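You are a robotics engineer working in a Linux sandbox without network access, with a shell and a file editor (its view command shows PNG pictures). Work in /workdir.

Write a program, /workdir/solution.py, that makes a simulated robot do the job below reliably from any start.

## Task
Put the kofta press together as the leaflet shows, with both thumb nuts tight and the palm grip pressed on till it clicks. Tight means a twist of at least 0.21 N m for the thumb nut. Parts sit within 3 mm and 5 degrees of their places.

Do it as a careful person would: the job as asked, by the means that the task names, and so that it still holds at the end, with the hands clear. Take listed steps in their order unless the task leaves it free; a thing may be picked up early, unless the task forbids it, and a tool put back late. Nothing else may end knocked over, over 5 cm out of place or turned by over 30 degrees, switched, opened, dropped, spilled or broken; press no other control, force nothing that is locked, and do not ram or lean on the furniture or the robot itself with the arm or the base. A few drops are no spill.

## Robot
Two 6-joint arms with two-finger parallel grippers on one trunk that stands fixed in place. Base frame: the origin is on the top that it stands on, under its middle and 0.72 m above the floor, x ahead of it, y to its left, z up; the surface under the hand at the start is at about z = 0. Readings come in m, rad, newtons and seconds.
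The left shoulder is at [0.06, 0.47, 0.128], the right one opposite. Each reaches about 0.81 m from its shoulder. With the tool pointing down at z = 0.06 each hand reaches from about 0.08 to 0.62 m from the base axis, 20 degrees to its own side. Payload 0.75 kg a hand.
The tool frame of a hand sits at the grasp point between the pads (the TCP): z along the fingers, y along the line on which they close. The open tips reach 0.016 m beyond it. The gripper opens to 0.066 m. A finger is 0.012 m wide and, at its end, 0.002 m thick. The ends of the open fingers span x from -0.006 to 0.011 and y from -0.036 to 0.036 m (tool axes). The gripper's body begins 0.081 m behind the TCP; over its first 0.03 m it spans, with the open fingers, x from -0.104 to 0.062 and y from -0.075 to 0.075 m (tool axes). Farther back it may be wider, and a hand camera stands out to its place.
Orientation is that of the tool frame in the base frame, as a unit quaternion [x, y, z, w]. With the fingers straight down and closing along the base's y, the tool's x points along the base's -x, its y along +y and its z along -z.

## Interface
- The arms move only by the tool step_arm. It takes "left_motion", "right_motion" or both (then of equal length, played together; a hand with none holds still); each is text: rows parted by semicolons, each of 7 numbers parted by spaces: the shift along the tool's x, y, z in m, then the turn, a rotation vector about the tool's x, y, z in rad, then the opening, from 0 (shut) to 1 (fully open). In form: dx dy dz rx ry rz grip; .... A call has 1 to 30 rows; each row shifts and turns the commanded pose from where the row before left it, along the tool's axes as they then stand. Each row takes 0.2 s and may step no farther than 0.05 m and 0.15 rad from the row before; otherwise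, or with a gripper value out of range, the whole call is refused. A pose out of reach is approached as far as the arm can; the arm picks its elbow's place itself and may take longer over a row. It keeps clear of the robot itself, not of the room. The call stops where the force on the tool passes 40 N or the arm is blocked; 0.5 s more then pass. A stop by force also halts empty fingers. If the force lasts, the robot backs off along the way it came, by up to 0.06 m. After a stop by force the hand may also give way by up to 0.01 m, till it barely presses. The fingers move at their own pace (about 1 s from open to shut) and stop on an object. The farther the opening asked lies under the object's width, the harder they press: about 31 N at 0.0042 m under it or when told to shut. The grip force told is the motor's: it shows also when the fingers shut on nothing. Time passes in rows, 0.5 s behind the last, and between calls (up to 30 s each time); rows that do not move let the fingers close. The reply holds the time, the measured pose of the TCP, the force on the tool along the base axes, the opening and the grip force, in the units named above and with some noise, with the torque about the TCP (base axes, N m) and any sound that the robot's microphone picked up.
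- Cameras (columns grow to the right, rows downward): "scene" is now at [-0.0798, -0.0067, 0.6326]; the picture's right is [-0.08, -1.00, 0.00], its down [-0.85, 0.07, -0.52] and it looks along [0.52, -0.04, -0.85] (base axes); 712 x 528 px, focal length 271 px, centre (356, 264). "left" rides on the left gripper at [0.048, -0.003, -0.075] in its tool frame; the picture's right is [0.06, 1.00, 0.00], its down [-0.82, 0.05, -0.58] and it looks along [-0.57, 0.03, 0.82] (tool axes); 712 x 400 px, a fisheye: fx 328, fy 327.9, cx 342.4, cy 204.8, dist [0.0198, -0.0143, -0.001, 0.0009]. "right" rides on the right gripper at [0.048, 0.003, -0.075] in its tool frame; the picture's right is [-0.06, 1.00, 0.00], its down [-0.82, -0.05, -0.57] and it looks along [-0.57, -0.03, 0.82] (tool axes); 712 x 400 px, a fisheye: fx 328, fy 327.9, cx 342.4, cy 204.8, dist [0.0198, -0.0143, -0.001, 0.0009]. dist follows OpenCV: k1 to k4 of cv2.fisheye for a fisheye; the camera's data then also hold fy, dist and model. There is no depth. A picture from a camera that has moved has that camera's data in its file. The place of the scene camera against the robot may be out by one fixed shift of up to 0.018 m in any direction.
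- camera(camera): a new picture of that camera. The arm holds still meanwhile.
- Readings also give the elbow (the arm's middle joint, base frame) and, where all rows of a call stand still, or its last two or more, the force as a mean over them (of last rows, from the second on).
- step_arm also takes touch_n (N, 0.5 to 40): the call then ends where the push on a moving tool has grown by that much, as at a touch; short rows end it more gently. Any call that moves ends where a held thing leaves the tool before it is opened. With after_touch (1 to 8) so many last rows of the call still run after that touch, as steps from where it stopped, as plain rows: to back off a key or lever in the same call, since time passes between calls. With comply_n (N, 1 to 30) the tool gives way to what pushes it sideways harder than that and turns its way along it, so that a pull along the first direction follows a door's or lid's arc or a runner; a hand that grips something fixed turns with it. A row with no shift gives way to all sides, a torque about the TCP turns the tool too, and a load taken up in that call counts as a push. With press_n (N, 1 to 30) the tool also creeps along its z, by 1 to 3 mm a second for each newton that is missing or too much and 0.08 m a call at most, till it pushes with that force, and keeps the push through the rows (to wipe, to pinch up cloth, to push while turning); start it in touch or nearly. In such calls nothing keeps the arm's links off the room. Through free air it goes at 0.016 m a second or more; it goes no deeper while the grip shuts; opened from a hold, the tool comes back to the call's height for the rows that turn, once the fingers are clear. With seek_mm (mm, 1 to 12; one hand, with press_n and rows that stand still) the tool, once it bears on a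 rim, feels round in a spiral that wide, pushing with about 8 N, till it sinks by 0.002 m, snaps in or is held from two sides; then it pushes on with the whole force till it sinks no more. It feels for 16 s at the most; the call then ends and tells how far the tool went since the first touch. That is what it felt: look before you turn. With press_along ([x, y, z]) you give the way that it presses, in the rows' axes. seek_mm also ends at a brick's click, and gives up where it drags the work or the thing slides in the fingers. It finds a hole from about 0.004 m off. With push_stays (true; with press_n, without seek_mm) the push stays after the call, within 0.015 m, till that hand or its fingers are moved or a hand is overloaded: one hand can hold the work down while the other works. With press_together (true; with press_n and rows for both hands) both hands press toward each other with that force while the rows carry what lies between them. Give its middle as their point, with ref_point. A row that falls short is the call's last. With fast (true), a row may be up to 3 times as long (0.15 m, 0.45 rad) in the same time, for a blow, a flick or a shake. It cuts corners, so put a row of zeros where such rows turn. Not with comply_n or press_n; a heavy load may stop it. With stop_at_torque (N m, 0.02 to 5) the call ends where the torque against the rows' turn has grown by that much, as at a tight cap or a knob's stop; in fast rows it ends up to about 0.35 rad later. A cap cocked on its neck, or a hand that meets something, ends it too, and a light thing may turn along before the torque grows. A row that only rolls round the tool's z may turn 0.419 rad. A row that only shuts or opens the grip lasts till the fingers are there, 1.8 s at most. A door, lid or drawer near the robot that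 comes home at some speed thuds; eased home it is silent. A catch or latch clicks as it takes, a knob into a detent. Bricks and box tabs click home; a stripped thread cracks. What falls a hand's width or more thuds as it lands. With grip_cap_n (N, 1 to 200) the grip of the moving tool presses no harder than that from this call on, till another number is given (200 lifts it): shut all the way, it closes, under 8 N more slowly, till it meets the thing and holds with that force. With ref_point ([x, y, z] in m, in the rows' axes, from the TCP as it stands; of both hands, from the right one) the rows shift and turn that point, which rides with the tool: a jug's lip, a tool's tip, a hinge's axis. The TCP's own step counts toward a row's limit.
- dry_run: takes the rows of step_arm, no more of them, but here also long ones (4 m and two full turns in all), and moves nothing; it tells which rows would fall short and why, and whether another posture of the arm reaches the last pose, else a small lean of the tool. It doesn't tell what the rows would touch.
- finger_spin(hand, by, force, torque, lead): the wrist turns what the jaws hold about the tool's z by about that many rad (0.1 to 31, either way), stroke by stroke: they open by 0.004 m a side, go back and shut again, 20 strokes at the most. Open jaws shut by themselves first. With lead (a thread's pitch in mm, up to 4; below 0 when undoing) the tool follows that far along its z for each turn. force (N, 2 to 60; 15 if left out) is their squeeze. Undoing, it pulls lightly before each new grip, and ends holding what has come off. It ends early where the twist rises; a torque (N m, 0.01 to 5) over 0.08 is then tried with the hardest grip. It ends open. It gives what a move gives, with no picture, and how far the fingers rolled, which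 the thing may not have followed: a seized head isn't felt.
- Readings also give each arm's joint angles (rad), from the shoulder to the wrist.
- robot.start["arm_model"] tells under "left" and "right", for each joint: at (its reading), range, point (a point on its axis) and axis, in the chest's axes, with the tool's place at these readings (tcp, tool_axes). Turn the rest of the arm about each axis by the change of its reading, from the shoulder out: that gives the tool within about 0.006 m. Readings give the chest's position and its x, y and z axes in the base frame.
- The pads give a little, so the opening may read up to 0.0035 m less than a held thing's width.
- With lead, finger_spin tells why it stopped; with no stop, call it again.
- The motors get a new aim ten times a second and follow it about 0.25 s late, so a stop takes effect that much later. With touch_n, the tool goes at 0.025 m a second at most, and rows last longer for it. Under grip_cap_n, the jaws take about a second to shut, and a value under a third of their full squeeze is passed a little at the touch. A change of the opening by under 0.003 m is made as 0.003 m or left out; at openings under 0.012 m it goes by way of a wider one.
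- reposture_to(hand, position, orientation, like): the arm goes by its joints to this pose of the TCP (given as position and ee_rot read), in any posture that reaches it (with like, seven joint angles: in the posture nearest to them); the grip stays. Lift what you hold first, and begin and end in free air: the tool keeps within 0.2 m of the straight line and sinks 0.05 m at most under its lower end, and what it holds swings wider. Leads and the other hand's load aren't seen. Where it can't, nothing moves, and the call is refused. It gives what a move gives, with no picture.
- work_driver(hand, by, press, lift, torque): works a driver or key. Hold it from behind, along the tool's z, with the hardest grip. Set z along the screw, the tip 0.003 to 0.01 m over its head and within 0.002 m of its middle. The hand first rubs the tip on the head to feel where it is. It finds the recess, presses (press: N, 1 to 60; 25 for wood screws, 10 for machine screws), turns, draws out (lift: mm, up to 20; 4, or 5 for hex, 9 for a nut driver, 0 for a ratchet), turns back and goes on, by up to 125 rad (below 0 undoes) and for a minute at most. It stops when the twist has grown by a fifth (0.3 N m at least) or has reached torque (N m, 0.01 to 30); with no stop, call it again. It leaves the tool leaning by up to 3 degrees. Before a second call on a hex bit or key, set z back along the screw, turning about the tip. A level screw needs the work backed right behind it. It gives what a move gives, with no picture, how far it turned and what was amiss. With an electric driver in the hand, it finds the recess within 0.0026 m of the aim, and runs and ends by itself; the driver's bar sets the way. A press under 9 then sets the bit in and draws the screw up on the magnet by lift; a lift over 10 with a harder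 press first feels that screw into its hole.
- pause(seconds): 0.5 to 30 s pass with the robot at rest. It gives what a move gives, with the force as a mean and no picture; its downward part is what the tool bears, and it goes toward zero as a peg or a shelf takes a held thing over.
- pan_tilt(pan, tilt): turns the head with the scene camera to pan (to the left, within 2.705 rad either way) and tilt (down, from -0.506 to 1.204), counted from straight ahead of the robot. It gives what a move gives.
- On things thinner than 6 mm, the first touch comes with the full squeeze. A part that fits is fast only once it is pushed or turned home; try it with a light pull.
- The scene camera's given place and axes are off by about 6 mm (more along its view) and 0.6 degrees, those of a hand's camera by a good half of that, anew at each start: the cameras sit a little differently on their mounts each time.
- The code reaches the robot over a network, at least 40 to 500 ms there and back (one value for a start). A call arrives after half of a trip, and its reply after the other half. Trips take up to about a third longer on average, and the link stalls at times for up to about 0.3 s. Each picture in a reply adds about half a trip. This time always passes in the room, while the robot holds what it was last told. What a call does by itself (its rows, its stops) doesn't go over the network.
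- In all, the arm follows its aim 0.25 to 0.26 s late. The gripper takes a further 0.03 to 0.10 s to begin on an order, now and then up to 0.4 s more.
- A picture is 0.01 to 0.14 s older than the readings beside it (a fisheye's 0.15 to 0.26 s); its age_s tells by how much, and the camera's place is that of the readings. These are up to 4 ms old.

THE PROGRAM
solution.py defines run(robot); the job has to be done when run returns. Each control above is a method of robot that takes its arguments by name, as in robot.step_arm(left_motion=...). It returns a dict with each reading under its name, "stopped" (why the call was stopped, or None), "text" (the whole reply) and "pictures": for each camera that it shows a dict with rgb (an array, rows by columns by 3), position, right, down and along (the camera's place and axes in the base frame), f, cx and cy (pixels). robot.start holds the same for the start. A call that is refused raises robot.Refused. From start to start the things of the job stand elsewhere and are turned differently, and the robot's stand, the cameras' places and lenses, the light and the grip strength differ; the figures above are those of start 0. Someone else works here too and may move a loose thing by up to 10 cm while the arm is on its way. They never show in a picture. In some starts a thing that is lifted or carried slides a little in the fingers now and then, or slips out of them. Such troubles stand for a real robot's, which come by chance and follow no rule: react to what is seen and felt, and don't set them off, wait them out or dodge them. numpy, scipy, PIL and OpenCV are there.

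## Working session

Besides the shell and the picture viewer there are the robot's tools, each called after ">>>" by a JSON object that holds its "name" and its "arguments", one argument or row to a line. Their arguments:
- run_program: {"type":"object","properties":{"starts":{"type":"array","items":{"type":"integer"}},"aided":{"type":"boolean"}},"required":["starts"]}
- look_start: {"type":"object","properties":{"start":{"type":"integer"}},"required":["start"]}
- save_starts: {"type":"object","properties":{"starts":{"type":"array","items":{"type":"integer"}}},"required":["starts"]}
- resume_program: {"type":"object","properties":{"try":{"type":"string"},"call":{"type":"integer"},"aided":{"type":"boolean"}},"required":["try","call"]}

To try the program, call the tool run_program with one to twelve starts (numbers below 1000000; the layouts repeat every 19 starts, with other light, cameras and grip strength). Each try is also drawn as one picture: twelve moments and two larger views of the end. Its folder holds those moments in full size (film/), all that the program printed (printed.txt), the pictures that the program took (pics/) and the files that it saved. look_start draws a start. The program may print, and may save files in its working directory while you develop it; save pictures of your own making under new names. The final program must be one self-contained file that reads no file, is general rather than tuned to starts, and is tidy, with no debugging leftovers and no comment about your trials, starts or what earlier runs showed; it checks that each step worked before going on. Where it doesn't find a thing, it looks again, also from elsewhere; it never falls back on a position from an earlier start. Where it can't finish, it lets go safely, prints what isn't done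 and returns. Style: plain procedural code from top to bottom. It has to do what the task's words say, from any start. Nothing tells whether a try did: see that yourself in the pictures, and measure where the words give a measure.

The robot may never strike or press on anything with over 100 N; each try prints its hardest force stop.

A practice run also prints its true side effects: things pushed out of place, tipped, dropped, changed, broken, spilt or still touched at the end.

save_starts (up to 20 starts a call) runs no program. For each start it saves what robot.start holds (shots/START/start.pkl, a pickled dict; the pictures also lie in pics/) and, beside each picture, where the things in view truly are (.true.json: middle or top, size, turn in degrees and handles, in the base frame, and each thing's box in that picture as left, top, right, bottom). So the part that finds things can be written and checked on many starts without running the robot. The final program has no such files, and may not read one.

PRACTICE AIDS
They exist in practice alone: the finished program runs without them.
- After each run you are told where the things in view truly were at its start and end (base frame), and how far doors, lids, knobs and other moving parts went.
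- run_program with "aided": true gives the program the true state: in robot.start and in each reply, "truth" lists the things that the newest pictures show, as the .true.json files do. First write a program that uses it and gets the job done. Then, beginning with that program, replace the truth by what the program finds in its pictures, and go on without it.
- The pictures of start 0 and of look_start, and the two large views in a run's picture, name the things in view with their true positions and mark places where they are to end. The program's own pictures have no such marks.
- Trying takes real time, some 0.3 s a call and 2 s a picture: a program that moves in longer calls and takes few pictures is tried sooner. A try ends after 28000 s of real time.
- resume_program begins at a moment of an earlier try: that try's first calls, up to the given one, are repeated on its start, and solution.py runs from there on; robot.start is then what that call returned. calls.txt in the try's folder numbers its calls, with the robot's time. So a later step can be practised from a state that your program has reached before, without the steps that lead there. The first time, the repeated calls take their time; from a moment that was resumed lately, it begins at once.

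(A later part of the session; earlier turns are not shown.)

```bash
cd /workdir; cat src/c_estimate.py src/d_vision.py
```

```text
# ---------------------------------------------------------------- the arms

UPPER_ARM = np.array([0.05955, 0.0, 0.3])
FOREARM, HAND, FULL_OPENING = 0.3, 0.2, 0.0661
EASY_RANGE = np.array([[-2.9, 2.9], [-1.68, 1.09], [0.5, 2.7], [-2.9, 2.9], [0.25, 2.06], [-2.9, 2.9]])


def shoulder(hand):
    return np.array([0.06, 0.47 * SIDE[hand], 0.128])


def links(hand, q):
    """The poses of the elbow, the wrist and the tool at the joint angles q."""
    s = -SIDE[hand]
    elbow = shift(*shoulder(hand)) @ turn("z", s * q[0]) @ turn("y", q[1]) @ shift(*UPPER_ARM)
    wrist = elbow @ turn("y", q[2] - np.pi / 2) @ shift(FOREARM) @ turn("x", s * q[3])
    return elbow, wrist, wrist @ turn("y", q[4]) @ turn("x", s * q[5]) @ shift(HAND) @ turn("y", np.pi / 2)


def joints(hand, T):
    """The joint angles that give the tool pose T, or that stretch the arm toward it."""
    wrist = T[:3, 3] - HAND * T[:3, 2] - shoulder(hand)
    upper = np.linalg.norm(UPPER_ARM)
    d = min(max(np.linalg.norm(wrist), 0.02), upper + FOREARM - 1e-9)
    yaw = np.arctan2(wrist[1], wrist[0])
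    rise = np.arctan2(wrist[2], np.hypot(*wrist[:2])) + np.arccos((upper ** 2 + d ** 2 - FOREARM ** 2) / (2 * upper * d))
    pitch = np.pi - np.arccos((upper ** 2 + FOREARM ** 2 - d ** 2) / (2 * upper * FOREARM)) - rise
    q1 = np.arctan2(UPPER_ARM[2], UPPER_ARM[0]) - rise
    M = (turn("z", yaw) @ turn("y", pitch)).T @ T @ turn("y", -np.pi / 2)
    s = -SIDE[hand]
    return np.array([s * yaw, q1, pitch - q1 + np.pi / 2, s * np.arctan2(M[1, 0], -M[2, 0]),
                     np.arccos(np.clip(M[0, 0], -1, 1)), s * np.arctan2(M[0, 1], M[0, 2])])


def nominal_mount(hand):
    s = SIDE[hand]
    along = unit(np.array([-0.5735, 0.0345 * s, 0.8185]))
    down = unit(np.cross(along, [0.06 * s, 0.998, 0]))
    T = shift(0.048, -0.003 * s, -0.0745)
    T[:3, :3] = np.stack([np.cross(down, along), down, along], 1)
    return T


# ---------------------------------------------------------------- the estimate

ARM_SPREAD = np.r_[[0.025, 0.015, 0.015, 0.05, 0.05, 0.07], [6 * MM] * 3, 0.006, 0.006, 0.01, 0.01]
MOUNT_SPREAD = np.r_[[3 * MM] * 3, [0.25 * DEG] * 3]
WOBBLE_SPREAD = np.r_[[0.8 * MM] * 3, [0.15 * DEG] * 3]


def new_unknown(name, spread):
    """Starts the named errors afresh at zero, with the given spread."""
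    if name not in W.slot:
        W.slot[name] = np.arange(len(spread)) + len(W.x)
        W.x, W.P = np.pad(W.x, (0, len(spread))), np.pad(W.P, (0, len(spread)))
    i = W.slot[name]
    W.x[i], W.P[i], W.P[:, i] = 0, 0, 0
    W.P[i, i] = np.square(spread)


def index_of(unknowns):
    return np.unique(np.concatenate([W.slot[name] for name in unknowns]))


def loosen(name, spread):
    i = W.slot[name]
    W.P[i, i] += np.square(spread)


def true_tool(hand, q, x):
    """Where the tool truly is while the motors read q: offsets in the joints, sag, and a local wobble."""
    e = x[W.slot[hand]]
    elbow, wrist, tool = links(hand, q)
    outward = elbow[:3, 1][[1, 0]] * [1, -1]
    levers = [(tool[:2, 3] - point[:2]) @ outward / 0.4 for point in (shoulder(hand), elbow[:3, 3])]
    droop = np.cross(tool[:3, 2], -UP)
    sag = np.r_[0, levers, droop @ wrist[:3, 0], droop @ wrist[:3, 1], 0] * np.r_[0, e[9:], 0]
    wobble = x[W.slot[hand + " wobble"]]
    return moved(links(hand, q + e[:6] + sag)[2], e[6:9] + wobble[:3], wobble[3:])


def tool_pose(hand):
    return true_tool(hand, joints(hand, W.arm[hand].read), W.x)


def as_read(hand, T):
    """The pose that the motors have to read for the tool to be truly at T."""
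    guess = T
    for _ in range(4):
        q = joints(hand, guess)
        true = true_tool(hand, q, W.x)
        guess = moved(links(hand, q)[2], T[:3, 3] - true[:3, 3], rotation_between(true, T))
    return guess


def put(name, T, spread, holder=None, pivot=0.0):
    """Notes that a thing is at T: in the base frame, in a hand, or on another thing.

    Its spread counts at the height pivot on its axis.
    """
    W.things[name] = SimpleNamespace(kind=name.split()[0], anchor=T, holder=holder)
    new_unknown(name, np.zeros(6))
    lever = np.eye(6)
    lever[:3, 3:] = np.cross(np.eye(3), -pivot * T[:3, 2]).T
    W.P[np.ix_(W.slot[name], W.slot[name])] = lever @ np.diag(np.square(spread)) @ lever.T


def spread_of(across, height, tip, spin):
    """A spread of poses, from millimetres and degrees."""
    return np.array([across * MM, across * MM, height * MM, tip * DEG, tip * DEG, spin * DEG])


def local_pose(name, x):
    error = x[W.slot[name]]
    return moved(W.things[name].anchor, error[:3], error[3:6])


def pose_of(name, x=None):
    x = W.x if x is None else x
    holder = W.things[name].holder
    if holder in SIDE:
        return true_tool(holder, joints(holder, W.arm[holder].read), x) @ local_pose(name, x)
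    return pose_of(holder, x) @ local_pose(name, x) if holder else local_pose(name, x)


def unknowns_of(name):
    """The names of all errors that bear on the pose of a thing, a hand or a camera."""
    if name in SIDE:
        return [name, name + " wobble", name + " mount"]
    holder = W.things[name].holder if name in W.things else None
    return [name] + (unknowns_of(holder) if holder else [])


# ---------------------------------------------------------------- pictures

FINGER_EDGES = np.array([[(-21.24, 5.58, -40), (-0.93, -0.05, 16)], [(-0.93, -0.05, 16), (8.91, -0.05, 16)],
                         [(8.91, 2.2, 16), (18.23, 21.53, -30)]]) * MM


def picture(camera):
    return make_view(camera, W.robot.camera(camera=camera)["pictures"][camera])


def make_view(camera, shot):
    reported = np.eye(4)
    reported[:3] = np.stack([shot[key] for key in ("right", "down", "along", "position")], 1)
    image = cv2.GaussianBlur(shot["rgb"].astype(np.float32), (0, 0), 0.7)
    grey = image.mean(2)
    gain = 100 / (cv2.GaussianBlur(grey, (0, 0), 5)[..., None] + 30)
    vivid = 2 * image - grey[..., None]  # shadows change the brightness, outlines change the hue too
    view = SimpleNamespace(
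        camera=camera, reported=reported, image=image, dist=shot.get("dist"),
        focal=np.array([shot["f"], shot.get("fy", shot["f"])]), centre=np.array([shot["cx"], shot["cy"]]),
        slopes=[cv2.Sobel(vivid, cv2.CV_32F, *way, scale=1 / 8) * gain for way in ((1, 0), (0, 1))])
    lit = cv2.morphologyEx((image.max(2) > 8).astype(np.uint8), cv2.MORPH_CLOSE, np.ones((25, 25)))
    view.lit = view.free = cv2.erode(lit, np.ones((9, 9)), borderValue=0)
    if camera in SIDE:
        arm, read = W.arm[camera], reported @ inverse(nominal_mount(camera))
        arm.bias += 0.3 * (arm.read[:3, 3] - read[:3, 3]).clip(-2 * MM, 2 * MM)
        arm.read = read
    mask_robot(view)
    if camera in SIDE:
        mask_fingers(view)
    return view


def mount_pose(hand, x):
    error = x[W.slot[hand + " mount"]]
    return moved(nominal_mount(hand), error[:3], error[3:])


def eye_pose(view, x):
    if view.camera == "scene":
        error = x[W.slot["scene"]]
        return moved(view.reported, error[:3], error[3:])
    return true_tool(view.camera, joints(view.camera, W.arm[view.camera].read), x) @ mount_pose(view.camera, x)


def bend(view, angle):
    return 1 + sum(k * angle ** (2 * i + 2) for i, k in enumerate(view.dist))


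def project(view, points):
    """The pixels of points that are given in the camera's frame."""
    if view.dist is None:
        scale = 1 / np.maximum(points[..., 2], 0.01)
    else:
        off_axis = np.hypot(points[..., 0], points[..., 1]) + 1e-12
        angle = np.minimum(np.arctan2(off_axis, points[..., 2]), 1.5)
        scale = angle * bend(view, angle) / off_axis
    return points[..., :2] * scale[..., None] * view.focal + view.centre


def look_up(layer, pixels):
    """The values of a picture's layer at pixels, 0 outside it."""
    u, v = np.moveaxis(np.rint(pixels).astype(int), -1, 0)
    return layer[v.clip(0, layer.shape[0] - 1), u.clip(0, layer.shape[1] - 1)] * (
        (u >= 0) & (v >= 0) & (u < layer.shape[1]) & (v < layer.shape[0]))


def finger_edges(hand, side):
    return (FINGER_EDGES + [0, W.arm[hand].opening / 2, 0]) * [1, side, 1]


def mask_robot(view):
    """Blanks out the head's pole, the arms' feet, and the arms that don't carry the camera."""
    balls = [POLE_BALLS] + [carried(FOOT_BALLS, shift(*shoulder(hand)[:2])) for hand in SIDE]
    for hand in SIDE.keys() - {view.camera}:
        q = joints(hand, tool_pose(hand))
        upper_arm = np.c_[np.linspace(shoulder(hand), links(hand, q)[0][:3, 3], 8), np.full(8, 0.045)]
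        balls += [upper_arm, arm_balls(hand, q, hand_balls(W.arm[hand].opening)) + [0, 0, 0, 10 * MM]]
    balls = carried(np.vstack(balls), inverse(eye_pose(view, W.x)))
    around = np.array([(np.cos(angle), np.sin(angle), 0) for angle in np.arange(12) * np.pi / 6])
    for *centre, radius in balls[balls[:, 2] > 0.1]:
        ray = unit(np.array(centre))
        cv2.fillConvexPoly(view.lit, np.rint(project(view, centre + radius * unit(np.cross(around, ray)))).astype(int), 0)


def mask_fingers(view):
    cover = np.zeros_like(view.lit)
    to_eye = inverse(mount_pose(view.camera, W.x))
    for side in (-1, 1):
        edges = finger_edges(view.camera, side)
        edges[0, 0] += 0.35 * (edges[0, 0] - edges[0, 1])
        outline = project(view, apply(to_eye, np.vstack([np.linspace(a, b, 8) for a, b in edges])))
        far = view.centre[0] + 500 * side
        outline = np.vstack([outline, (far, outline[-1, 1] - 40), (far, 600), (outline[0, 0], 600)])
        cv2.fillPoly(cover, [np.rint(outline).astype(np.int32)], 1)
    view.free = view.lit & ~cv2.dilate(cover, np.ones((9, 9)))


def hidden(eye, points, things):
    """Which of the points are hidden from the eye by the things (pose, pieces)."""
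    out = np.zeros(len(points), bool)
    rays = unit(points - eye)
    for T, pieces in things:
        to_thing = inverse(T)
        for piece in pieces:
            centre = apply(T, piece.centre) - eye
            near = ~out & (centre @ centre - (rays @ centre) ** 2 < piece.half @ piece.half)
            if near.any():
                out[near] = piece_hides(piece, apply(to_thing, eye), apply(to_thing, points[near]))
    return out


def solids(without=()):
    """The poses and pieces of all things but the named ones."""
    return [(pose_of(name), SHAPES[thing.kind]) for name, thing in W.things.items() if name not in without]


def thing_edges(view, kind, T, others=()):
    """The edges of a thing at T that the camera sees, as piece_edges gives them."""
    E = eye_pose(view, W.x)
    eye = apply(inverse(T), E[:3, 3])
    parts = [piece_edges(piece, eye, min(4 * MM, 4 * np.linalg.norm(eye - piece.centre) / view.focal[0]))
             for piece in SHAPES[kind]]
    edges = [np.concatenate(column) for column in zip(*parts)]
    seen = look_up(view.free, project(view, apply(inverse(E) @ T, edges[0]))) > 0
    for piece in SHAPES[kind]:
        seen[seen] = ~piece_hides(piece, eye, edges[0][seen])
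    seen[seen] = ~hidden(E[:3, 3], apply(T, edges[0][seen]), others)
    return [column[seen] for column in edges]


def project_edges(view, M, edges):
    """Pixels, outward normals and pixel shifts per shift and turn, of the edges of a thing at M before the camera."""
    points = apply(M, edges[0])
    pixels = project(view, points)
    slope = np.stack([project(view, points + 1e-6 * axis) - pixels for axis in np.eye(3)], -1) / 1e-6
    tangent, outward = (np.einsum("nij,nj->ni", slope, edges[i] @ M[:3, :3].T) for i in (1, 2))
    normals = unit(tangent[:, ::-1] * [1, -1])
    normals[(normals * outward).sum(1) < 0] *= -1
    return pixels, normals, np.concatenate([slope, np.cross((points - M[:3, 3])[:, None], slope)], -1)


def edge_strength(gx, gy, normal, colour):
    """How much the colour changes across a line rather than along it: in the given way, or in any."""
    across, along = gx * normal[..., :1] + gy * normal[..., 1:], gy * normal[..., :1] - gx * normal[..., 1:]
    plain = np.sqrt((across ** 2).sum(-1)) - np.sqrt((along ** 2).sum(-1))
    return np.where(colour.any(-1), (across * colour).sum(-1) - np.abs((along * colour).sum(-1)), plain).clip(0)


def saturate(strength):
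    return strength ** 2 / (strength ** 2 + 16)


def match_edges(view, pixels, normals, colours, reach):
    """For each edge point the way along its normal to the likeliest edge in the picture, and a weight."""
    steps = np.arange(-2.5 * np.max(reach) - 1, 2.5 * np.max(reach) + 1.1, 0.5)
    spots = (pixels[:, None] + steps[:, None] * normals[:, None]).astype(np.float32)
    gx, gy = (cv2.remap(layer, spots, None, cv2.INTER_CUBIC) for layer in view.slopes)
    strength = edge_strength(gx, gy, normals[:, None], colours[:, None])
    before, here, after = strength[:, :-2], strength[:, 1:-1], strength[:, 2:]
    offset = steps[1:-1] + 0.25 * (after - before) / np.maximum(2 * here - before - after, 1e-6)
    weight = saturate(here) * (here > before) * (here >= after)
    nearness = np.exp(-0.5 * (steps[1:-1] / np.reshape(reach, (-1, 1))) ** 2)
    best = np.arange(len(pixels)), (weight * here ** 0.3 * nearness).argmax(1)
    return np.where(weight[best] > 0, offset[best], 0), weight[best]


def coarse_search(view, M, edges, spread):
    """The shift and turn of M, within the covariance spread, that lays the most edges on those of the picture."""
    edges = [column[::1 + len(column) // 160] for column in edges]
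    pixels, normals, slope = project_edges(view, M, edges)
    values, vectors = np.linalg.eigh(spread)
    root = vectors * np.sqrt(values.clip(0))
    _, effect, modes = np.linalg.svd(np.einsum("ni,nij->nj", normals, slope) @ root, full_matrices=False)
    effect, modes = effect[:3] / np.sqrt(len(pixels)), modes[:3] @ root.T
    step = max(1.0, effect[0] / 6)
    grid = np.array(list(itertools.product(*(
        np.arange(-int(3.5 * e / step), int(3.5 * e / step) + 1) * step / max(e, 1e-9) for e in effect))))
    grid = grid[(grid ** 2).sum(1) < 13]
    bins = np.rint(np.arctan2(normals[:, 1], normals[:, 0]) / (np.pi / 8)) % np.where(edges[4].any(1), 16, 8)
    keys, groups = np.unique(np.c_[bins, edges[4]], axis=0, return_inverse=True)
    score = np.zeros(len(grid))
    for k, key in enumerate(keys):
        chosen = groups.ravel() == k
        spots = pixels[chosen, None] + np.einsum("nij,gj->ngi", slope[chosen], grid @ modes)
        low = (spots.min((0, 1)).astype(int) - 6).clip(0, np.array(view.lit.shape[::-1]) - 2)
        high = np.maximum(spots.max((0, 1)).astype(int) + 7, low + 2)
        gx, gy = (layer[low[1]:high[1], low[0]:high[0]] for layer in view.slopes)
        normal = np.array([np.cos(key[0] * np.pi / 8), np.sin(key[0] * np.pi / 8)])
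        layer = saturate(0.6 * edge_strength(gx, gy, normal, key[1:]))
        score += edges[5][chosen] @ look_up(cv2.dilate(layer, np.ones((2 * int(step / 1.5) + 1,) * 2)), spots - low)
    return grid[np.argmax(score / edges[5].sum() - 0.008 * (grid ** 2).sum(1))] @ modes, step


def linearise(relative, x, index):
    """A pose that depends on the unknowns, and how it shifts and turns with them."""
    M, slope = relative(x), np.zeros((6, len(x)))
    for i in index:
        nudged = x.copy()
        nudged[i] += 1e-6
        N = relative(nudged)
        spin = N[:3, :3] @ M[:3, :3].T
        slope[:, i] = np.r_[N[:3, 3] - M[:3, 3], spin[2, 1], spin[0, 2], spin[1, 0]] / 1e-6
    return M, slope


def fit(view, unknowns, relative, find_edges, need):
    """Sharpens the estimate by laying edges on the picture, if the share need of them is found there.

    relative(x) is the pose before the camera of what has the edges. Returns the share found, None if out of sight.
    """
    index, prior, edges = index_of(unknowns), W.x, find_edges()
    if len(edges[0]) < 20:
        return None
    M, G = linearise(relative, prior, index)
    spread = G @ W.P @ G.T + 1e-14 * np.eye(6)
    jump, step = coarse_search(view, M, edges, spread)
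    W.x, share = prior + W.P @ G.T @ np.linalg.solve(spread, jump), 0.0
    left = np.zeros((6, 6))
    for least in ([3 * step, 2 * step, 1.5 + step / 2] if step > 1.2 else []) + [2.5, 1.8, 1.2]:
        M, G = linearise(relative, W.x, index)
        edges = find_edges()
        if len(edges[0]) < 20:
            share = 0.0
            break
        pixels, normals, slope = project_edges(view, M, edges)
        J = np.c_[np.einsum("ni,nij->nj", normals, slope), edges[3]]  # the last unknown swells the outline
        reach = np.sqrt(least ** 2 + (4 * (J[:, :6] @ left * J[:, :6]).sum(1)).clip(0, 16))
        offset, weight = match_edges(view, pixels, normals, edges[4], reach)
        start, miss = G @ (W.x - prior), offset
        for _ in range(3):
            trust = edges[5] * weight / (1 + (miss / (0.6 * reach)) ** 2) ** 2 / max(1, edges[5].sum() / 30) / 0.5 ** 2
            H, b = J.T @ (J * trust[:, None]), J.T @ (trust * offset)
            swell = H[6] / (H[6, 6] + 1 / 0.3 ** 2)
            swelling = b[6] / (H[6, 6] + 1 / 0.3 ** 2)
            H, b = (H - np.outer(H[6], swell))[:6, :6], (b - swell * b[6])[:6]
            gain = W.P @ G.T @ inverse(np.eye(6) + H @ G @ W.P @ G.T)
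            W.x = prior + gain @ (b + H @ start)
            change = G @ (W.x - prior) - start
            miss = offset - J @ np.r_[change, swelling - swell[:6] @ change]
        left = spread - G @ gain @ H @ spread
        share = np.average(weight * (np.abs(miss) < 1.3), weights=edges[5])
    if share < need:
        W.x = prior
    else:
        W.P = W.P - gain @ H @ G @ W.P
        W.P = (W.P + W.P.T) / 2
    return share


def fit_thing(view, name, need=0.45):
    others = solids([name])
    return fit(view, unknowns_of(view.camera) + unknowns_of(name),
               lambda x: inverse(eye_pose(view, x)) @ pose_of(name, x),
               lambda: thing_edges(view, W.things[name].kind, pose_of(name), others), need)


def tie_to(view, name):
    """Lets a thing that was just made out share the errors of the camera that saw it."""
    T = pose_of(name)
    seen = inverse(eye_pose(view, W.x)) @ T

    def on_its_floor(x):
        eye = eye_pose(view, x)
        way, ray = (eye @ seen - T)[:3, 3], (eye @ seen - eye)[:3, 3]
        return moved(T, way - ray * way[2] / ray[2], rotation_between(T, eye @ seen) * UP)

    sharing = np.eye(len(W.x))
    sharing[W.slot[name]] += linearise(on_its_floor, W.x, index_of(unknowns_of(view.camera)))[1]
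    W.P = sharing @ W.P @ sharing.T


def best_fit(view, name, guesses, need=0.45):
    """Fits a thing from each guess and keeps the best fit, if it is good enough. Returns its share of edges found.

    A guess is a handicap, and the arguments of put or else a spread that is added to that of the present estimate.
    """
    before = W.x, W.P, W.things, W.slot
    best = -np.inf, 0.0, before
    for handicap, guess in guesses:
        if best[0] < 0.85 - handicap:
            W.x, W.P, W.things, W.slot = (part.copy() for part in before)
            if isinstance(guess, tuple):
                put(name, *guess)
                if W.things[name].holder is None:
                    tie_to(view, name)
            else:
                loosen(name, guess)
            share = fit_thing(view, name, need) or 0.0
            if share - handicap > max(best[0], need):
                best = share - handicap, share, (W.x, W.P, W.things, W.slot)
    W.x, W.P, W.things, W.slot = best[2]
    return best[1]


def fit_near_things(view):
    """Fits those things that are large in the picture."""
    eye = eye_pose(view, W.x)[:3, 3]
    sizes = {name: SHAPES[thing.kind][0].half.max() / np.linalg.norm(pose_of(name)[:3, 3] - eye)
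             for name, thing in W.things.items() if name not in ("base", "leaflet")}
    for name in sorted(sizes, key=sizes.get, reverse=True):
        if sizes[name] > 0.06:
            fit_thing(view, name, 0.62)


def fit_fingers(view):
    """Measures how the camera sits on the hand."""
    hand, parts = view.camera, []
    for side in (-1, 1):
        for (a, b), count, out in zip(finger_edges(hand, side), (40, 8, 40), ((0, -1, 0), (0, -1, 0), (1, 0, 0))):
            for share in np.linspace(0.15, 0.85, count):
                parts.append((a + share * (b - a), unit(b - a), np.multiply(out, [1, side, 1]), True, (0, 1, 0), 1.0))
    edges = [np.array(column) for column in zip(*parts)]
    share = fit(view, [hand + " mount"], lambda x: inverse(mount_pose(hand, x)), lambda: edges, 0.7)
    mask_fingers(view)
    return share >= 0.7
```

```bash
cd /workdir; cat src/e_motion.py src/f_paths.py src/g_search.py
```

```text
# ---------------------------------------------------------------- moving

FRICTION = np.array([2.5, 10.5, 5, 2, 2.5, 2.5]) / 1000  # how far each joint trails its aim, in rad


def start_estimate():
    W.x, W.P, W.slot, W.things = np.zeros(0), np.zeros((0, 0)), {}, {}
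    W.unknown_height = ROD_TOP  # how high the things that haven't been made out yet may stand
    new_unknown("scene", np.r_[[12 * MM] * 3, [0.7 * DEG] * 3])
    for hand in SIDE:
        new_unknown(hand, ARM_SPREAD)
        new_unknown(hand + " wobble", WOBBLE_SPREAD)
        new_unknown(hand + " mount", MOUNT_SPREAD)


def begin(robot):
    W.robot, W.clicked, W.failed = robot, False, []
    W.arm = {hand: SimpleNamespace(read=None, bias=np.zeros(3), trim=np.zeros(6), grip=FULL_OPENING, held=None)
             for hand in SIDE}
    start_estimate()
    note(robot.start)
    for hand, arm in W.arm.items():
        arm.aim, arm.goal = arm.read, joints(hand, arm.read)


def note(reply):
    """Takes in the readings of a reply. An arm's wobble is forgotten bit by bit as it moves."""
    for hand, arm in W.arm.items():
        read = shift(*(reply[hand + "_position"] - arm.bias))
        read[:3, :3] = Rotation.from_quat(reply[hand + "_ee_rot"]).as_matrix()
        if arm.read is not None:
            way = np.linalg.norm(read[:3, 3] - arm.read[:3, 3]) + 0.15 * np.linalg.norm(rotation_between(arm.read, read))
            keep, i = np.exp(-way / 0.25), W.slot[hand + " wobble"]
            W.x[i] *= keep
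            W.P[i] *= keep
            W.P[:, i] *= keep
            loosen(hand + " wobble", WOBBLE_SPREAD * np.sqrt(1 - keep ** 2))
        arm.read, arm.opening = read, reply[hand + "_grip_width"]
        arm.force, arm.squeeze = np.array(reply[hand + "_force"]), reply[hand + "_grasp_force"]
        arm.twist = reply[hand + "_torque"][2]
    W.clicked |= bool(re.search("heard:.*(snap|click)", reply["text"]))
    return reply


def send(hand, aims, pace=0.035, swing=0.13, rest=1, **options):
    """Leads the aim of a hand through the given poses, then lets it rest. Returns why it was stopped, or None."""
    arm, poses = W.arm[hand], []
    for start, aim in zip([arm.aim] + aims, aims):
        spin = rotation_between(start, aim)
        way = max(np.linalg.norm(aim[:3, 3] - start[:3, 3]) / pace, np.linalg.norm(spin) / swing)
        count = max(1, int(np.ceil(way)))
        poses += [blend(start, aim, (k + 1) / count) for k in range(count)]
    poses += (poses[-1:] or [arm.aim]) * rest
    for first in range(0, len(poses), 30):
        rows = []
        for pose in poses[first:first + 30]:
            step = inverse(arm.aim) @ pose
            row = [*step[:3, 3], *rotation_between(np.eye(4), step), min(1.0, arm.grip / FULL_OPENING)]
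            rows.append(" ".join(f"{value:.6f}" for value in row))
            arm.aim = pose
        reply = note(W.robot.step_arm(**{hand + "_motion": "; ".join(rows)}, **options))
        if reply["stopped"]:
            arm.aim, arm.goal = arm.read, joints(hand, arm.read)
            return reply["stopped"]
    return None


def set_grip(hand, opening, squeeze=200):
    W.arm[hand].grip = opening
    send(hand, [], rest=2, grip_cap_n=squeeze)


def roll(hand, angle, swing=0.35, **options):
    """Rolls the tool about its own axis, clockwise as the wrist sees it."""
    return send(hand, [W.arm[hand].aim @ turn("z", angle * k / 3) for k in (1, 2, 3)], swing=swing, **options)


def miss_of(hand, goal):
    """The shift and turn that the tool lacks to be at goal."""
    T = tool_pose(hand)
    return np.r_[goal[:3, 3] - T[:3, 3], rotation_between(T, goal)]


def steer(hand, goal, pace=0.01, learn=0.45, **options):
    """Moves the tool straight to a true pose and returns the miss.

    Each joint is aimed past its goal by its friction, and by a trim that is learnt from the misses in free air.
    """
    arm = W.arm[hand]
    start, end = arm.goal if not learn else joints(hand, arm.read), joints(hand, as_read(hand, goal))
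    lead = arm.trim + FRICTION * np.clip((end - start) / 0.002, -1, 1)
    first = blend(links(hand, start + lead)[2], links(hand, end + lead)[2], 0.1)
    is_long = np.linalg.norm(first[:3, 3] - links(hand, end + lead)[2][:3, 3]) > pace
    stopped = send(hand, [first] * int(is_long) + [links(hand, end + lead)[2]], pace, **options)
    if stopped:
        raise Trouble(f"the {hand} arm was stopped: {stopped}")
    arm.goal = end
    arm.trim = (arm.trim + learn * (end - joints(hand, arm.read)).clip(-0.012, 0.012)).clip(-0.03, 0.03)
    return miss_of(hand, goal)


def relax(hand):
    """Aims the arm at where it is, so that it presses on nothing."""
    arm = W.arm[hand]
    arm.goal = joints(hand, arm.read)
    send(hand, [links(hand, arm.goal + arm.trim)[2]], rest=0)


# ---------------------------------------------------------------- keeping clear

# Balls (x, y, z, radius) that fill a finger, y counted from its pad, and the rest of the hand.
FINGER_BALLS = np.array([(x, y, z, r) for xs, y, z, r in (
    ((0.5, 7.5), 1, 14.5, 1.5), ((-1, 4, 8), 2.7, 8, 2.7), ((-3, 8.5), 5, 0, 4), ((-5, 2, 9), 7.5, -9, 5.5),
    ((-7, 9), 10.5, -19, 7.5), ((-9, 10), 13.5, -31, 9.5), ((-13, 13), 18, -45, 13), ((-13, 13), 22, -62, 16))
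    for x in xs]) * MM
BODY_BALLS = np.array(
    [(x, y, -94, 15) for x in (-10, 10) for y in range(-62, 63, 20)] + [(48, 0, -78, 19), (38, 0, -100, 18)]
    + [(-82, 0, -117, 30), (-50, 0, -125, 22), (-15, 0, -120, 32), (-8, 0, -160, 34), (0, 0, -200, 36)]) * MM
HEAD_PIECES = [tube(55, 0, 0, 25, x=10), block(110, 110, 560, 700, x=-70)] + [
    tube(35, 0, z, z + 150, x=-0.2 * z) for z in range(0, 600, 150)]
FOOT_PIECES = [tube(115, 0, 0, 30), tube(80, 0, 0, 160)]
POLE_BALLS = np.array([(5, 0, 0, 64)] + [(-0.27 * z, 0, z, 32) for z in range(40, 400, 25)]) * MM
FOOT_BALLS = np.array([(90 * np.cos(k / 4), 90 * np.sin(k / 4), 5, 20) for k in range(25)]
                      + [(0, 0, 20, 80), (0, 0, 90, 65), (-150, 0, 20, 75)]) * MM


def reachable(hand, T, slack=0.0):
    """The joint angles for T if the arm works well there, or no more than slack from where it does; else None."""
    q = joints(hand, T)
    return q if (q > EASY_RANGE[:, 0] - slack).all() and (q < EASY_RANGE[:, 1] + slack).all() else None


def part_balls(kind):
    balls = []
    for piece in SHAPES[kind]:
        r = max(piece.half.min(), 5 * MM)
        if piece.profile is None:
            xs, ys = (np.linspace(r - h, h - r, int(h / r) + 1) for h in piece.half[:2])
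            spots = np.array(list(itertools.product(xs, ys)))
        else:
            r = min(r, 8 * MM)
            angles = np.arange(10 if piece.half[0] > 1.5 * r else 1) * np.pi / 5
            spots = np.c_[np.cos(angles), np.sin(angles)] * (piece.half[0] - r) * (len(angles) > 1)
        reach = max(0.0, piece.half[2] - r)
        for z in np.linspace(-reach, reach, int(reach / r) + 2):
            balls += [(*(piece.centre + (x, y, z)), r) for x, y in spots]
    return np.array(balls)


def carried(balls, T):
    return np.c_[apply(T, balls[:, :3]), balls[:, 3]]


def hand_balls(opening, load=None):
    """The balls that fill the hand, and the part that it holds (load: its name), in the tool frame."""
    finger = FINGER_BALLS + [0, opening / 2, 0, 0]
    parts = [carried(part_balls(W.things[load].kind), local_pose(load, W.x))] if load else []
    return np.vstack([finger, finger * [1, -1, 1, 1], BODY_BALLS] + parts)


def arm_balls(hand, q, balls):
    elbow, wrist, tool = links(hand, q)
    forearm = np.c_[np.linspace(elbow[:3, 3], wrist[:3, 3], 7), np.full(7, 0.038)]
    return np.vstack([carried(balls, tool), forearm])


def obstacles(without=()):
    """The poses and kinds of all things that are not in a hand."""
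    return [(pose_of(name), thing.kind) for name, thing in W.things.items()
            if name not in without and thing.holder not in SIDE]


def gaps(balls, things):
    """How far each ball is from the nearest of the things (a tenth of a metre at most)."""
    out = np.full(balls.shape[:-1], 0.1)
    for T, kind in things:
        local = apply(inverse(T), balls[..., :3])
        for piece in SHAPES[kind]:
            near = ((local - piece.centre) ** 2).sum(-1) < (np.linalg.norm(piece.half) + 0.08) ** 2
            if near.any():
                out[near] = np.minimum(out[near], piece_distance(piece, local[near]) - balls[..., 3][near])
    return out


def fixed_gaps(balls):
    """How far each ball is from the head's pole and the arms' feet."""
    feet = [piece_distance(piece, balls[..., :3] - shoulder(hand) * [1, 1, 0]) for hand in SIDE for piece in FOOT_PIECES]
    return np.min(feet + [piece_distance(piece, balls[..., :3]) for piece in HEAD_PIECES], 0) - balls[..., 3]


def room(hand, qs, balls, things):
    """The free room round the arm at each of the joint angles qs."""
    balls = np.array([arm_balls(hand, q, balls) for q in qs])
    over_unknown = balls[..., 2] - balls[..., 3] - W.unknown_height
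    return np.min([gaps(balls, things), fixed_gaps(balls) - 0.01, over_unknown + 0.005], 0).min(1)


def other_hand(hand):
    return "left" if hand == "right" else "right"


def outward(hand, point):
    """The direction, seen from above, from a shoulder to a point."""
    return np.arctan2(point[1] - shoulder(hand)[1], point[0] - shoulder(hand)[0])


def joint_path(stops):
    path = []
    for a, b in zip(stops, stops[1:]):
        count = int(np.abs((b - a) * [0.55, 0.55, 0.5, 0.25, 0.25, 0.2]).max() / 0.02) + 1
        path += list(np.linspace(a, b, count + 1)[1:])
    return path


def follow(hand, path):
    """Leads an arm through true postures, and learns its trim from how it ends."""
    arm = W.arm[hand]
    qs = [joints(hand, arm.read)] + [joints(hand, as_read(hand, links(hand, q)[2])) for q in path]
    leads = [FRICTION * np.clip((b - a) / 0.002, -1, 1) for a, b in zip(qs, qs[1:])]
    stopped = send(hand, [links(hand, q + lead + arm.trim / 2)[2] for q, lead in zip(qs[1:], leads)], rest=2)
    if stopped:
        raise Trouble(f"the {hand} arm was stopped on its way: {stopped}")
    arm.goal = qs[-1]
    arm.trim = arm.trim / 2 + 0.7 * (arm.goal - joints(hand, arm.read)).clip(-0.015, 0.015)


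def travel(hand, goal):
    """Takes the tool through free air to the true pose goal."""
    arm, things = W.arm[hand], obstacles()
    balls = hand_balls(max(arm.opening, arm.grip), arm.held)
    start, end = joints(hand, tool_pose(hand)), joints(hand, goal)
    ends = [links(hand, q)[2] for q in (start, end)]
    ends_room = room(hand, [start, end], balls, things)

    def raised(T):
        inward = unit((shoulder(hand) - T[:3, 3]) * [1, 1, 0])
        return [[]] + [[joints(hand, moved(T, inward * back + UP * up)).clip(*(EASY_RANGE + [-0.08, 0.08]).T)]
                       for up in (0.04, 0.09, 0.15, 0.22, 0.3) for back in (0.0, 0.05, 0.12, 0.2)]

    def is_clear(stops, margin):
        path = joint_path(stops)
        spots = np.array([links(hand, q)[2][:3, 3] for q in path])
        needed = np.min([np.minimum(margin, free - 2 * MM + 0.2 * np.linalg.norm(spots - T[:3, 3], axis=1))
                         for T, free in zip(ends, ends_room)], 0)
        return all((room(hand, path[k::3], balls, things) > needed[k::3]).all() for k in range(min(3, len(path))))

    routes = sorted(([start, *a, *b, end] for a in raised(ends[0]) for b in raised(ends[1])),
                    key=lambda stops: np.abs(np.diff(stops, axis=0)[:, :3]).sum() + 0.1 * len(stops))
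    for margin in (0.045, 0.025, 0.012, 0.004):
        legs = {}
        for stops in routes:
            for a, b in zip(stops, stops[1:]):
                key = a.tobytes() + b.tobytes()
                if key not in legs:
                    legs[key] = is_clear([a, b], margin)
                if not legs[key]:
                    break
            else:
                return follow(hand, joint_path(stops))
    raise Trouble(f"no free way for the {hand} arm")


def park(hand):
    spot = shift(0.27, 0.56 * SIDE[hand], 0.34)
    if np.linalg.norm(tool_pose(hand)[:3, 3] - spot[:3, 3]) > 0.04:
        travel(hand, spot @ pointing(outward(hand, spot[:3, 3]), 10 * DEG))


def looking_at(hand, point, distance, yaw, tilt):
    """The tool pose that shows a point just above the middle of the hand camera's picture."""
    T = pointing(yaw, tilt)
    return moved(T, point - apply(T @ nominal_mount(hand), [0, -0.12 * distance, distance]))




def visit(hands, point, distances, angles, without=()):
    """Takes a picture of a point from the first free viewpoint among the angles (yaw, tilt). None if there is none."""
    for (yaw, tilt), hand, distance in itertools.product(angles, hands, distances):
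        T = looking_at(hand, point, distance, outward(hand, point) + yaw * DEG, tilt * DEG)
        q, eye = reachable(hand, T), (T @ nominal_mount(hand))[:3, 3]
        if q is not None and room(hand, [q], hand_balls(FULL_OPENING), obstacles())[0] > 0.04 and (
                not hidden(eye, point[None], solids(without))[0]):
            park(other_hand(hand))
            W.arm[hand].grip = FULL_OPENING
            travel(hand, T)
            return picture(hand)
    return None


# ---------------------------------------------------------------- finding things

CELL = 2.5 * MM
GROUND = np.stack([*np.mgrid[-0.15:1.1:CELL, -0.85:0.85:CELL], np.zeros((500, 680))], -1)
COLOURS = {  # the logarithms of red over green, blue over green and brightness, less the table's; and their spreads
    "table": ((-0.02, 0.0, 0.0), (0.06, 0.06, 0.17)), "steel": ((0.0, 0.03, -0.5), (0.07, 0.07, 0.22)),
    "red": ((0.86, 0.16, -0.24), (0.14, 0.07, 0.3)), "wood": ((0.39, -0.09, -0.05), (0.06, 0.06, 0.35)),
    "white": ((0.17, 0.19, 0.36), (0.06, 0.06, 0.25)), "black": ((0.14, 0.21, -0.55), (0.06, 0.06, 0.25)),
    "brass": ((0.42, -0.52, -0.3), (0.13, 0.17, 0.45)), "brown": ((0.46, 0.08, -0.2), (0.1, 0.06, 0.3))}
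LOOKS = {  # the colour of each thing, and the tilts at which it can come to rest; the largest things first
    "base": ("red", (0,)), "board": ("wood", (0,)), "rest": ("wood", (0,)),
    "cradle": ("white", (0,)), "yoke": ("red", (0,)), "nozzle": ("brass", (0, 57, 180)),
    "guide": ("black", (0, 90, 180)), "piston": ("white", (0, 99.6)), "cup": ("white", (0, 90, 180)),
    "grip": ("brown", (0, 48, 180)), "nut": ("brass", (0, 90, 180)), "sleeve": ("black", (0, 90)),
    "barrel": ("steel", (0, 90))}
MISTAKEN_FOR = {"barrel": tuple(COLOURS), "grip": ("red", "brass")}
BARREL_MOUTH = tube(25.5, 0, 79, 80)  # the barrel's wall mirrors the table
TWINS = ("sleeve", "nut")
NAMES = [kind + number for kind in LOOKS for number in ("", " 2")[:1 + (kind in TWINS)]]
SHIFTED = np.array([4 * MM, 4 * MM, 0, 0, 0, 3 * DEG])
TIPPED = np.array([5 * MM, 5 * MM, 5 * MM, 6 * DEG, 6 * DEG, 4 * DEG])


def colour_maps(view):
    """For each colour, how likely the camera sees it where it looks at each point of the table's plane."""
    if not hasattr(view, "colours"):
        view.eye = eye_pose(view, W.x)
        local = apply(inverse(view.eye), GROUND)
        pixels = project(view, local).astype(np.float32)
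        seen = (look_up(view.free, pixels) > 0) & (local[..., 2] > 0.02)
        logs = np.log(cv2.remap(view.image, pixels, None, cv2.INTER_LINEAR) + 8)
        tone = logs @ np.array([[1, 0, 1 / 3], [-1, -1, 1 / 3], [0, 1, 1 / 3]], np.float32)
        middle = seen & (np.abs(GROUND[..., 0] - 0.3) < 0.35) & (np.abs(GROUND[..., 1]) < 0.6)
        green = middle & (tone[..., :2].max(-1) < -0.02)
        tone -= np.median(tone[green], 0) if green.any() else 0
        odds = {colour: (1 + (((tone - np.float32(mean)) / np.float32(spread)) ** 2).sum(-1) / 4) ** -4
                for colour, (mean, spread) in COLOURS.items()}
        total = sum(odds.values()) + 0.001
        view.colours = {colour: odd / total * seen for colour, odd in odds.items()}
        view.colours["steel"] = np.maximum(view.colours["steel"], 0.7 * (seen - view.colours["table"]))
    return view.colours


def table_top(view):
    """The cells of the ground that belong to the table, or that something on it may hide."""
    bare = cv2.erode((colour_maps(view)["table"] > 0.7).astype(np.uint8), np.ones((9, 9)))
    corners = cv2.boxPoints(cv2.minAreaRect(cv2.findNonZero(bare)))
    return cv2.dilate(cv2.fillConvexPoly(bare, corners.astype(int), 1), np.ones((7, 7)))


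def shadow(view, pieces, T):
    """The patch of the ground that the pieces of a thing hide, without its thin rods: the first cell, and a mask."""
    eye, pieces = view.eye[:3, 3], [piece for piece in pieces if piece.half[:2].max() > 6 * MM]
    signs = np.array(list(itertools.product((-1, 1), repeat=3)))
    corners = apply(T, np.vstack([piece.centre + signs * piece.half for piece in pieces]))
    cast = eye + (corners - eye) * eye[2] / (eye[2] - corners[:, 2:]).clip(0.03)
    cells = ((cast - GROUND[0, 0])[:, :2] / CELL).astype(int)
    low = (cells.min(0) - 4).clip(0, np.array(GROUND.shape[:2]) - 2)
    high = np.maximum(cells.max(0) + 5, low + 2)
    patch = GROUND[low[0]:high[0], low[1]:high[1]]
    mask = hidden(eye, patch.reshape(-1, 3) - UP * 2 * MM, [(T, pieces)])
    return low, mask.reshape(patch.shape[:2]).astype(np.uint8)


def coloured_pieces(kind, T):
    return [BARREL_MOUTH] if kind == "barrel" and lean(T) < 0.1 else SHAPES[kind]


def resting(kind, tilt, yaw):
    """The pose of a thing that rests at a tilt, its middle over the origin."""
    T = turn("z", yaw) @ turn("y", tilt * DEG)
    if SHAPES[kind][0].profile is None:
        return moved(T, -apply(T, middle_of(kind)) * [1, 1, 0])
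    r, z = np.vstack([piece.profile for piece in SHAPES[kind] if piece.profile is not None]).T
    lowest = (z * T[2, 2] - r * np.sin(tilt * DEG)).min() if tilt else 0.0
    return moved(T, -apply(T, middle_of(kind)) * [1, 1, 0] - UP * lowest)


def middle_of(kind):
    return SHAPES[kind][0].centre


def centre_of(name):
    return apply(pose_of(name), middle_of(W.things[name].kind))


def floors_under(kind, point, doubt):
    """The heights of the surfaces that a thing may rest on when its middle is within doubt of point."""
    floors = {0.0}
    for name, height in (("board", 12 * MM), ("base", 16 * MM), ("rest", 16 * MM)):
        if name in W.things and kind in GRASPS:
            spot = apply(inverse(pose_of(name)), point * [1, 1, 0] + UP * 8 * MM)
            gap = min(piece_distance(piece, spot) for piece in SHAPES[name]) - (40 * MM if kind in BARS else 0)
            floors |= {height} if gap < doubt else set()
            floors -= {0.0} if gap < 10 * MM - doubt and (name == "rest") == (kind in BARS) else set()
    return floors


def lay_on(view, paint, kind, T, reach):
    """Shifts a thing by up to reach cells, to where it covers the most of the paint and least paint lies round it."""
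    pieces = coloured_pieces(kind, T)
    low, mask = shadow(view, pieces, T)
    rim = cv2.dilate(mask, np.ones((7, 7))) - cv2.dilate(mask, np.ones((3, 3)))
    template = (mask / (mask.sum() + 10) - 0.6 * rim / (rim.sum() + 10)).astype(np.float32)
    window = cv2.getRectSubPix(paint, tuple(np.add(mask.shape, 2 * reach)[::-1].tolist()),
                               tuple((low + (np.array(mask.shape) - 1) / 2)[::-1].tolist()))
    _, score, _, spot = cv2.minMaxLoc(cv2.matchTemplate(window, template, cv2.TM_CCORR))
    way = (np.array(spot[::-1]) - reach) * CELL * (1 - apply(T, pieces[0].centre)[2] / view.eye[2, 3])
    return score, moved(T, [*way, 0])


def paint_for(view, name):
    """Where the colour of a thing shows on the table and is not accounted for by another."""
    kind = name.split()[0]
    paint = (colour_maps(view)[LOOKS[kind][0]] * W.table).astype(np.float32)
    for other, thing in W.things.items():
        if other != name and (other == "leaflet" or LOOKS[thing.kind][0] in (LOOKS[kind][0], *MISTAKEN_FOR.get(kind, ()))):
            low, mask = shadow(view, SHAPES[thing.kind], pose_of(other))
            paint[low[0]:low[0] + mask.shape[0], low[1]:low[1] + mask.shape[1]] *= 1 - cv2.dilate(mask, np.ones((5, 5)))
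    return paint


def guesses_for(view, name, within):
    """Poses in which a thing would explain a patch of its colour, each with how well it does, the best first."""
    kind, paint = name.split()[0], paint_for(view, name)
    size, tilts = int(SHAPES[kind][0].half.max() / CELL), LOOKS[kind][1]
    blurred, eye, guesses = cv2.blur(paint, (size + 2,) * 2), view.eye[:3, 3], []
    blurred = (blurred - 0.7 * cv2.blur(paint, (5 * size,) * 2)) * within
    for _ in range(2 if size > 30 else 5):
        _, height, _, cell = cv2.minMaxLoc(blurred)
        if height < 0.08:
            break
        cv2.circle(blurred, cell, 2 * size + 4, 0, -1)
        spot = GROUND[cell[::-1]]
        for tilt in tilts:
            is_round = tilt % 180 == 0 and kind in GRASPS and kind not in BARS
            for floor in floors_under(kind, spot, 0.06):
                poses = [resting(kind, tilt, yaw) for yaw in ([0.0] if is_round else YAWS)]
                over = spot + (eye - spot) * (floor + apply(poses[0], middle_of(kind))[2]) / eye[2]
                score, T = max((lay_on(view, paint, kind, moved(T, [*over[:2], floor]), size + 12) for T in poses),
                               key=lambda laid: laid[0])
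                score, T = max((lay_on(view, paint, kind, moved(T, 0, UP * more * DEG), 4)
                                for more in ([0] if is_round else (-5, 0, 5))), key=lambda laid: laid[0])
                if floor in floors_under(kind, apply(T, middle_of(kind)), 5 * MM):
                    guesses.append((score - 0.15 * (tilt != tilts[0]), T))
    return sorted(guesses, key=lambda guess: -guess[0])


def find(view, name, within=True, need=0.55):
    """Looks for a thing where it was, then in all the ways that it can rest. Returns the share of its edges found.

    Where its edges don't show but its colour does, it is noted there, roughly.
    """
    known = [(0.0, SHIFTED)] if name in W.things else []
    share = best_fit(view, name, known, 0.8)
    if not share:
        guesses = [guess for guess in guesses_for(view, name, within)[:10] if guess[0] > 0.2]
        share = best_fit(view, name, known + [(guesses[0][0] - score, (T, spread_of(5, 0.3, 0.1, 3)))
                                              for score, T in guesses], need)
        if not share and guesses and guesses[0][0] > 0.3:
            put(name, guesses[0][1], spread_of(8, 0.3, 0.1, 5))
            tie_to(view, name)
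            share = 0.01
        if view.camera in SIDE and name in PARTS and 0 < share < 0.6:
            share = best_fit(view, name, [(0.0, TIPPED)], 0.72) or share
    return share


def is_gone(view, name):
    """Whether the bare table shows where a thing should be."""
    bare, T = colour_maps(view)["table"], pose_of(name)
    low, mask = shadow(view, coloured_pieces(W.things[name].kind, T), T)
    return (bare[low[0]:low[0] + mask.shape[0], low[1]:low[1] + mask.shape[1]] * mask).sum() > 0.5 * mask.sum() + 1


def around(view, point, radius):
    """The cells of the ground that a thing within radius of point may hide."""
    eye = eye_pose(view, W.x)[:3, 3]
    scale = eye[2] / max(0.03, eye[2] - point[2])
    return np.linalg.norm(GROUND - eye - (point - eye) * scale, axis=-1) < radius * scale


def find_leaflet(view):
    """Notes the leaflet, which is only in the way, by the near edge of the largest white patch."""
    def outlines(mask):
        return cv2.findContours(mask, cv2.RETR_EXTERNAL, cv2.CHAIN_APPROX_NONE)[0]

    white = cv2.morphologyEx((colour_maps(view)["white"] > 0.3).astype(np.uint8), cv2.MORPH_CLOSE, np.ones((9, 9)))
    white = cv2.morphologyEx(cv2.fillPoly(white, outlines(white), 1), cv2.MORPH_OPEN, np.ones((29, 29)))
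    for outline in sorted(outlines(white), key=len)[-1:]:
        columns, rows = cv2.approxPolyDP(cv2.convexHull(outline), 4, True)[:, 0].T
        corners = GROUND[rows, columns]
        a, b = min(zip(corners, np.roll(corners, 1, 0)), key=lambda ends: (ends[0] + ends[1])[0] - abs(ends[0] - ends[1])[1])
        yaw = np.arctan((b - a)[0] / (a - b)[1])
        put("leaflet", shift(*(a + b) / 2) @ turn("z", yaw) @ turn("y", 20 * DEG), spread_of(15, 0, 0, 3))
```

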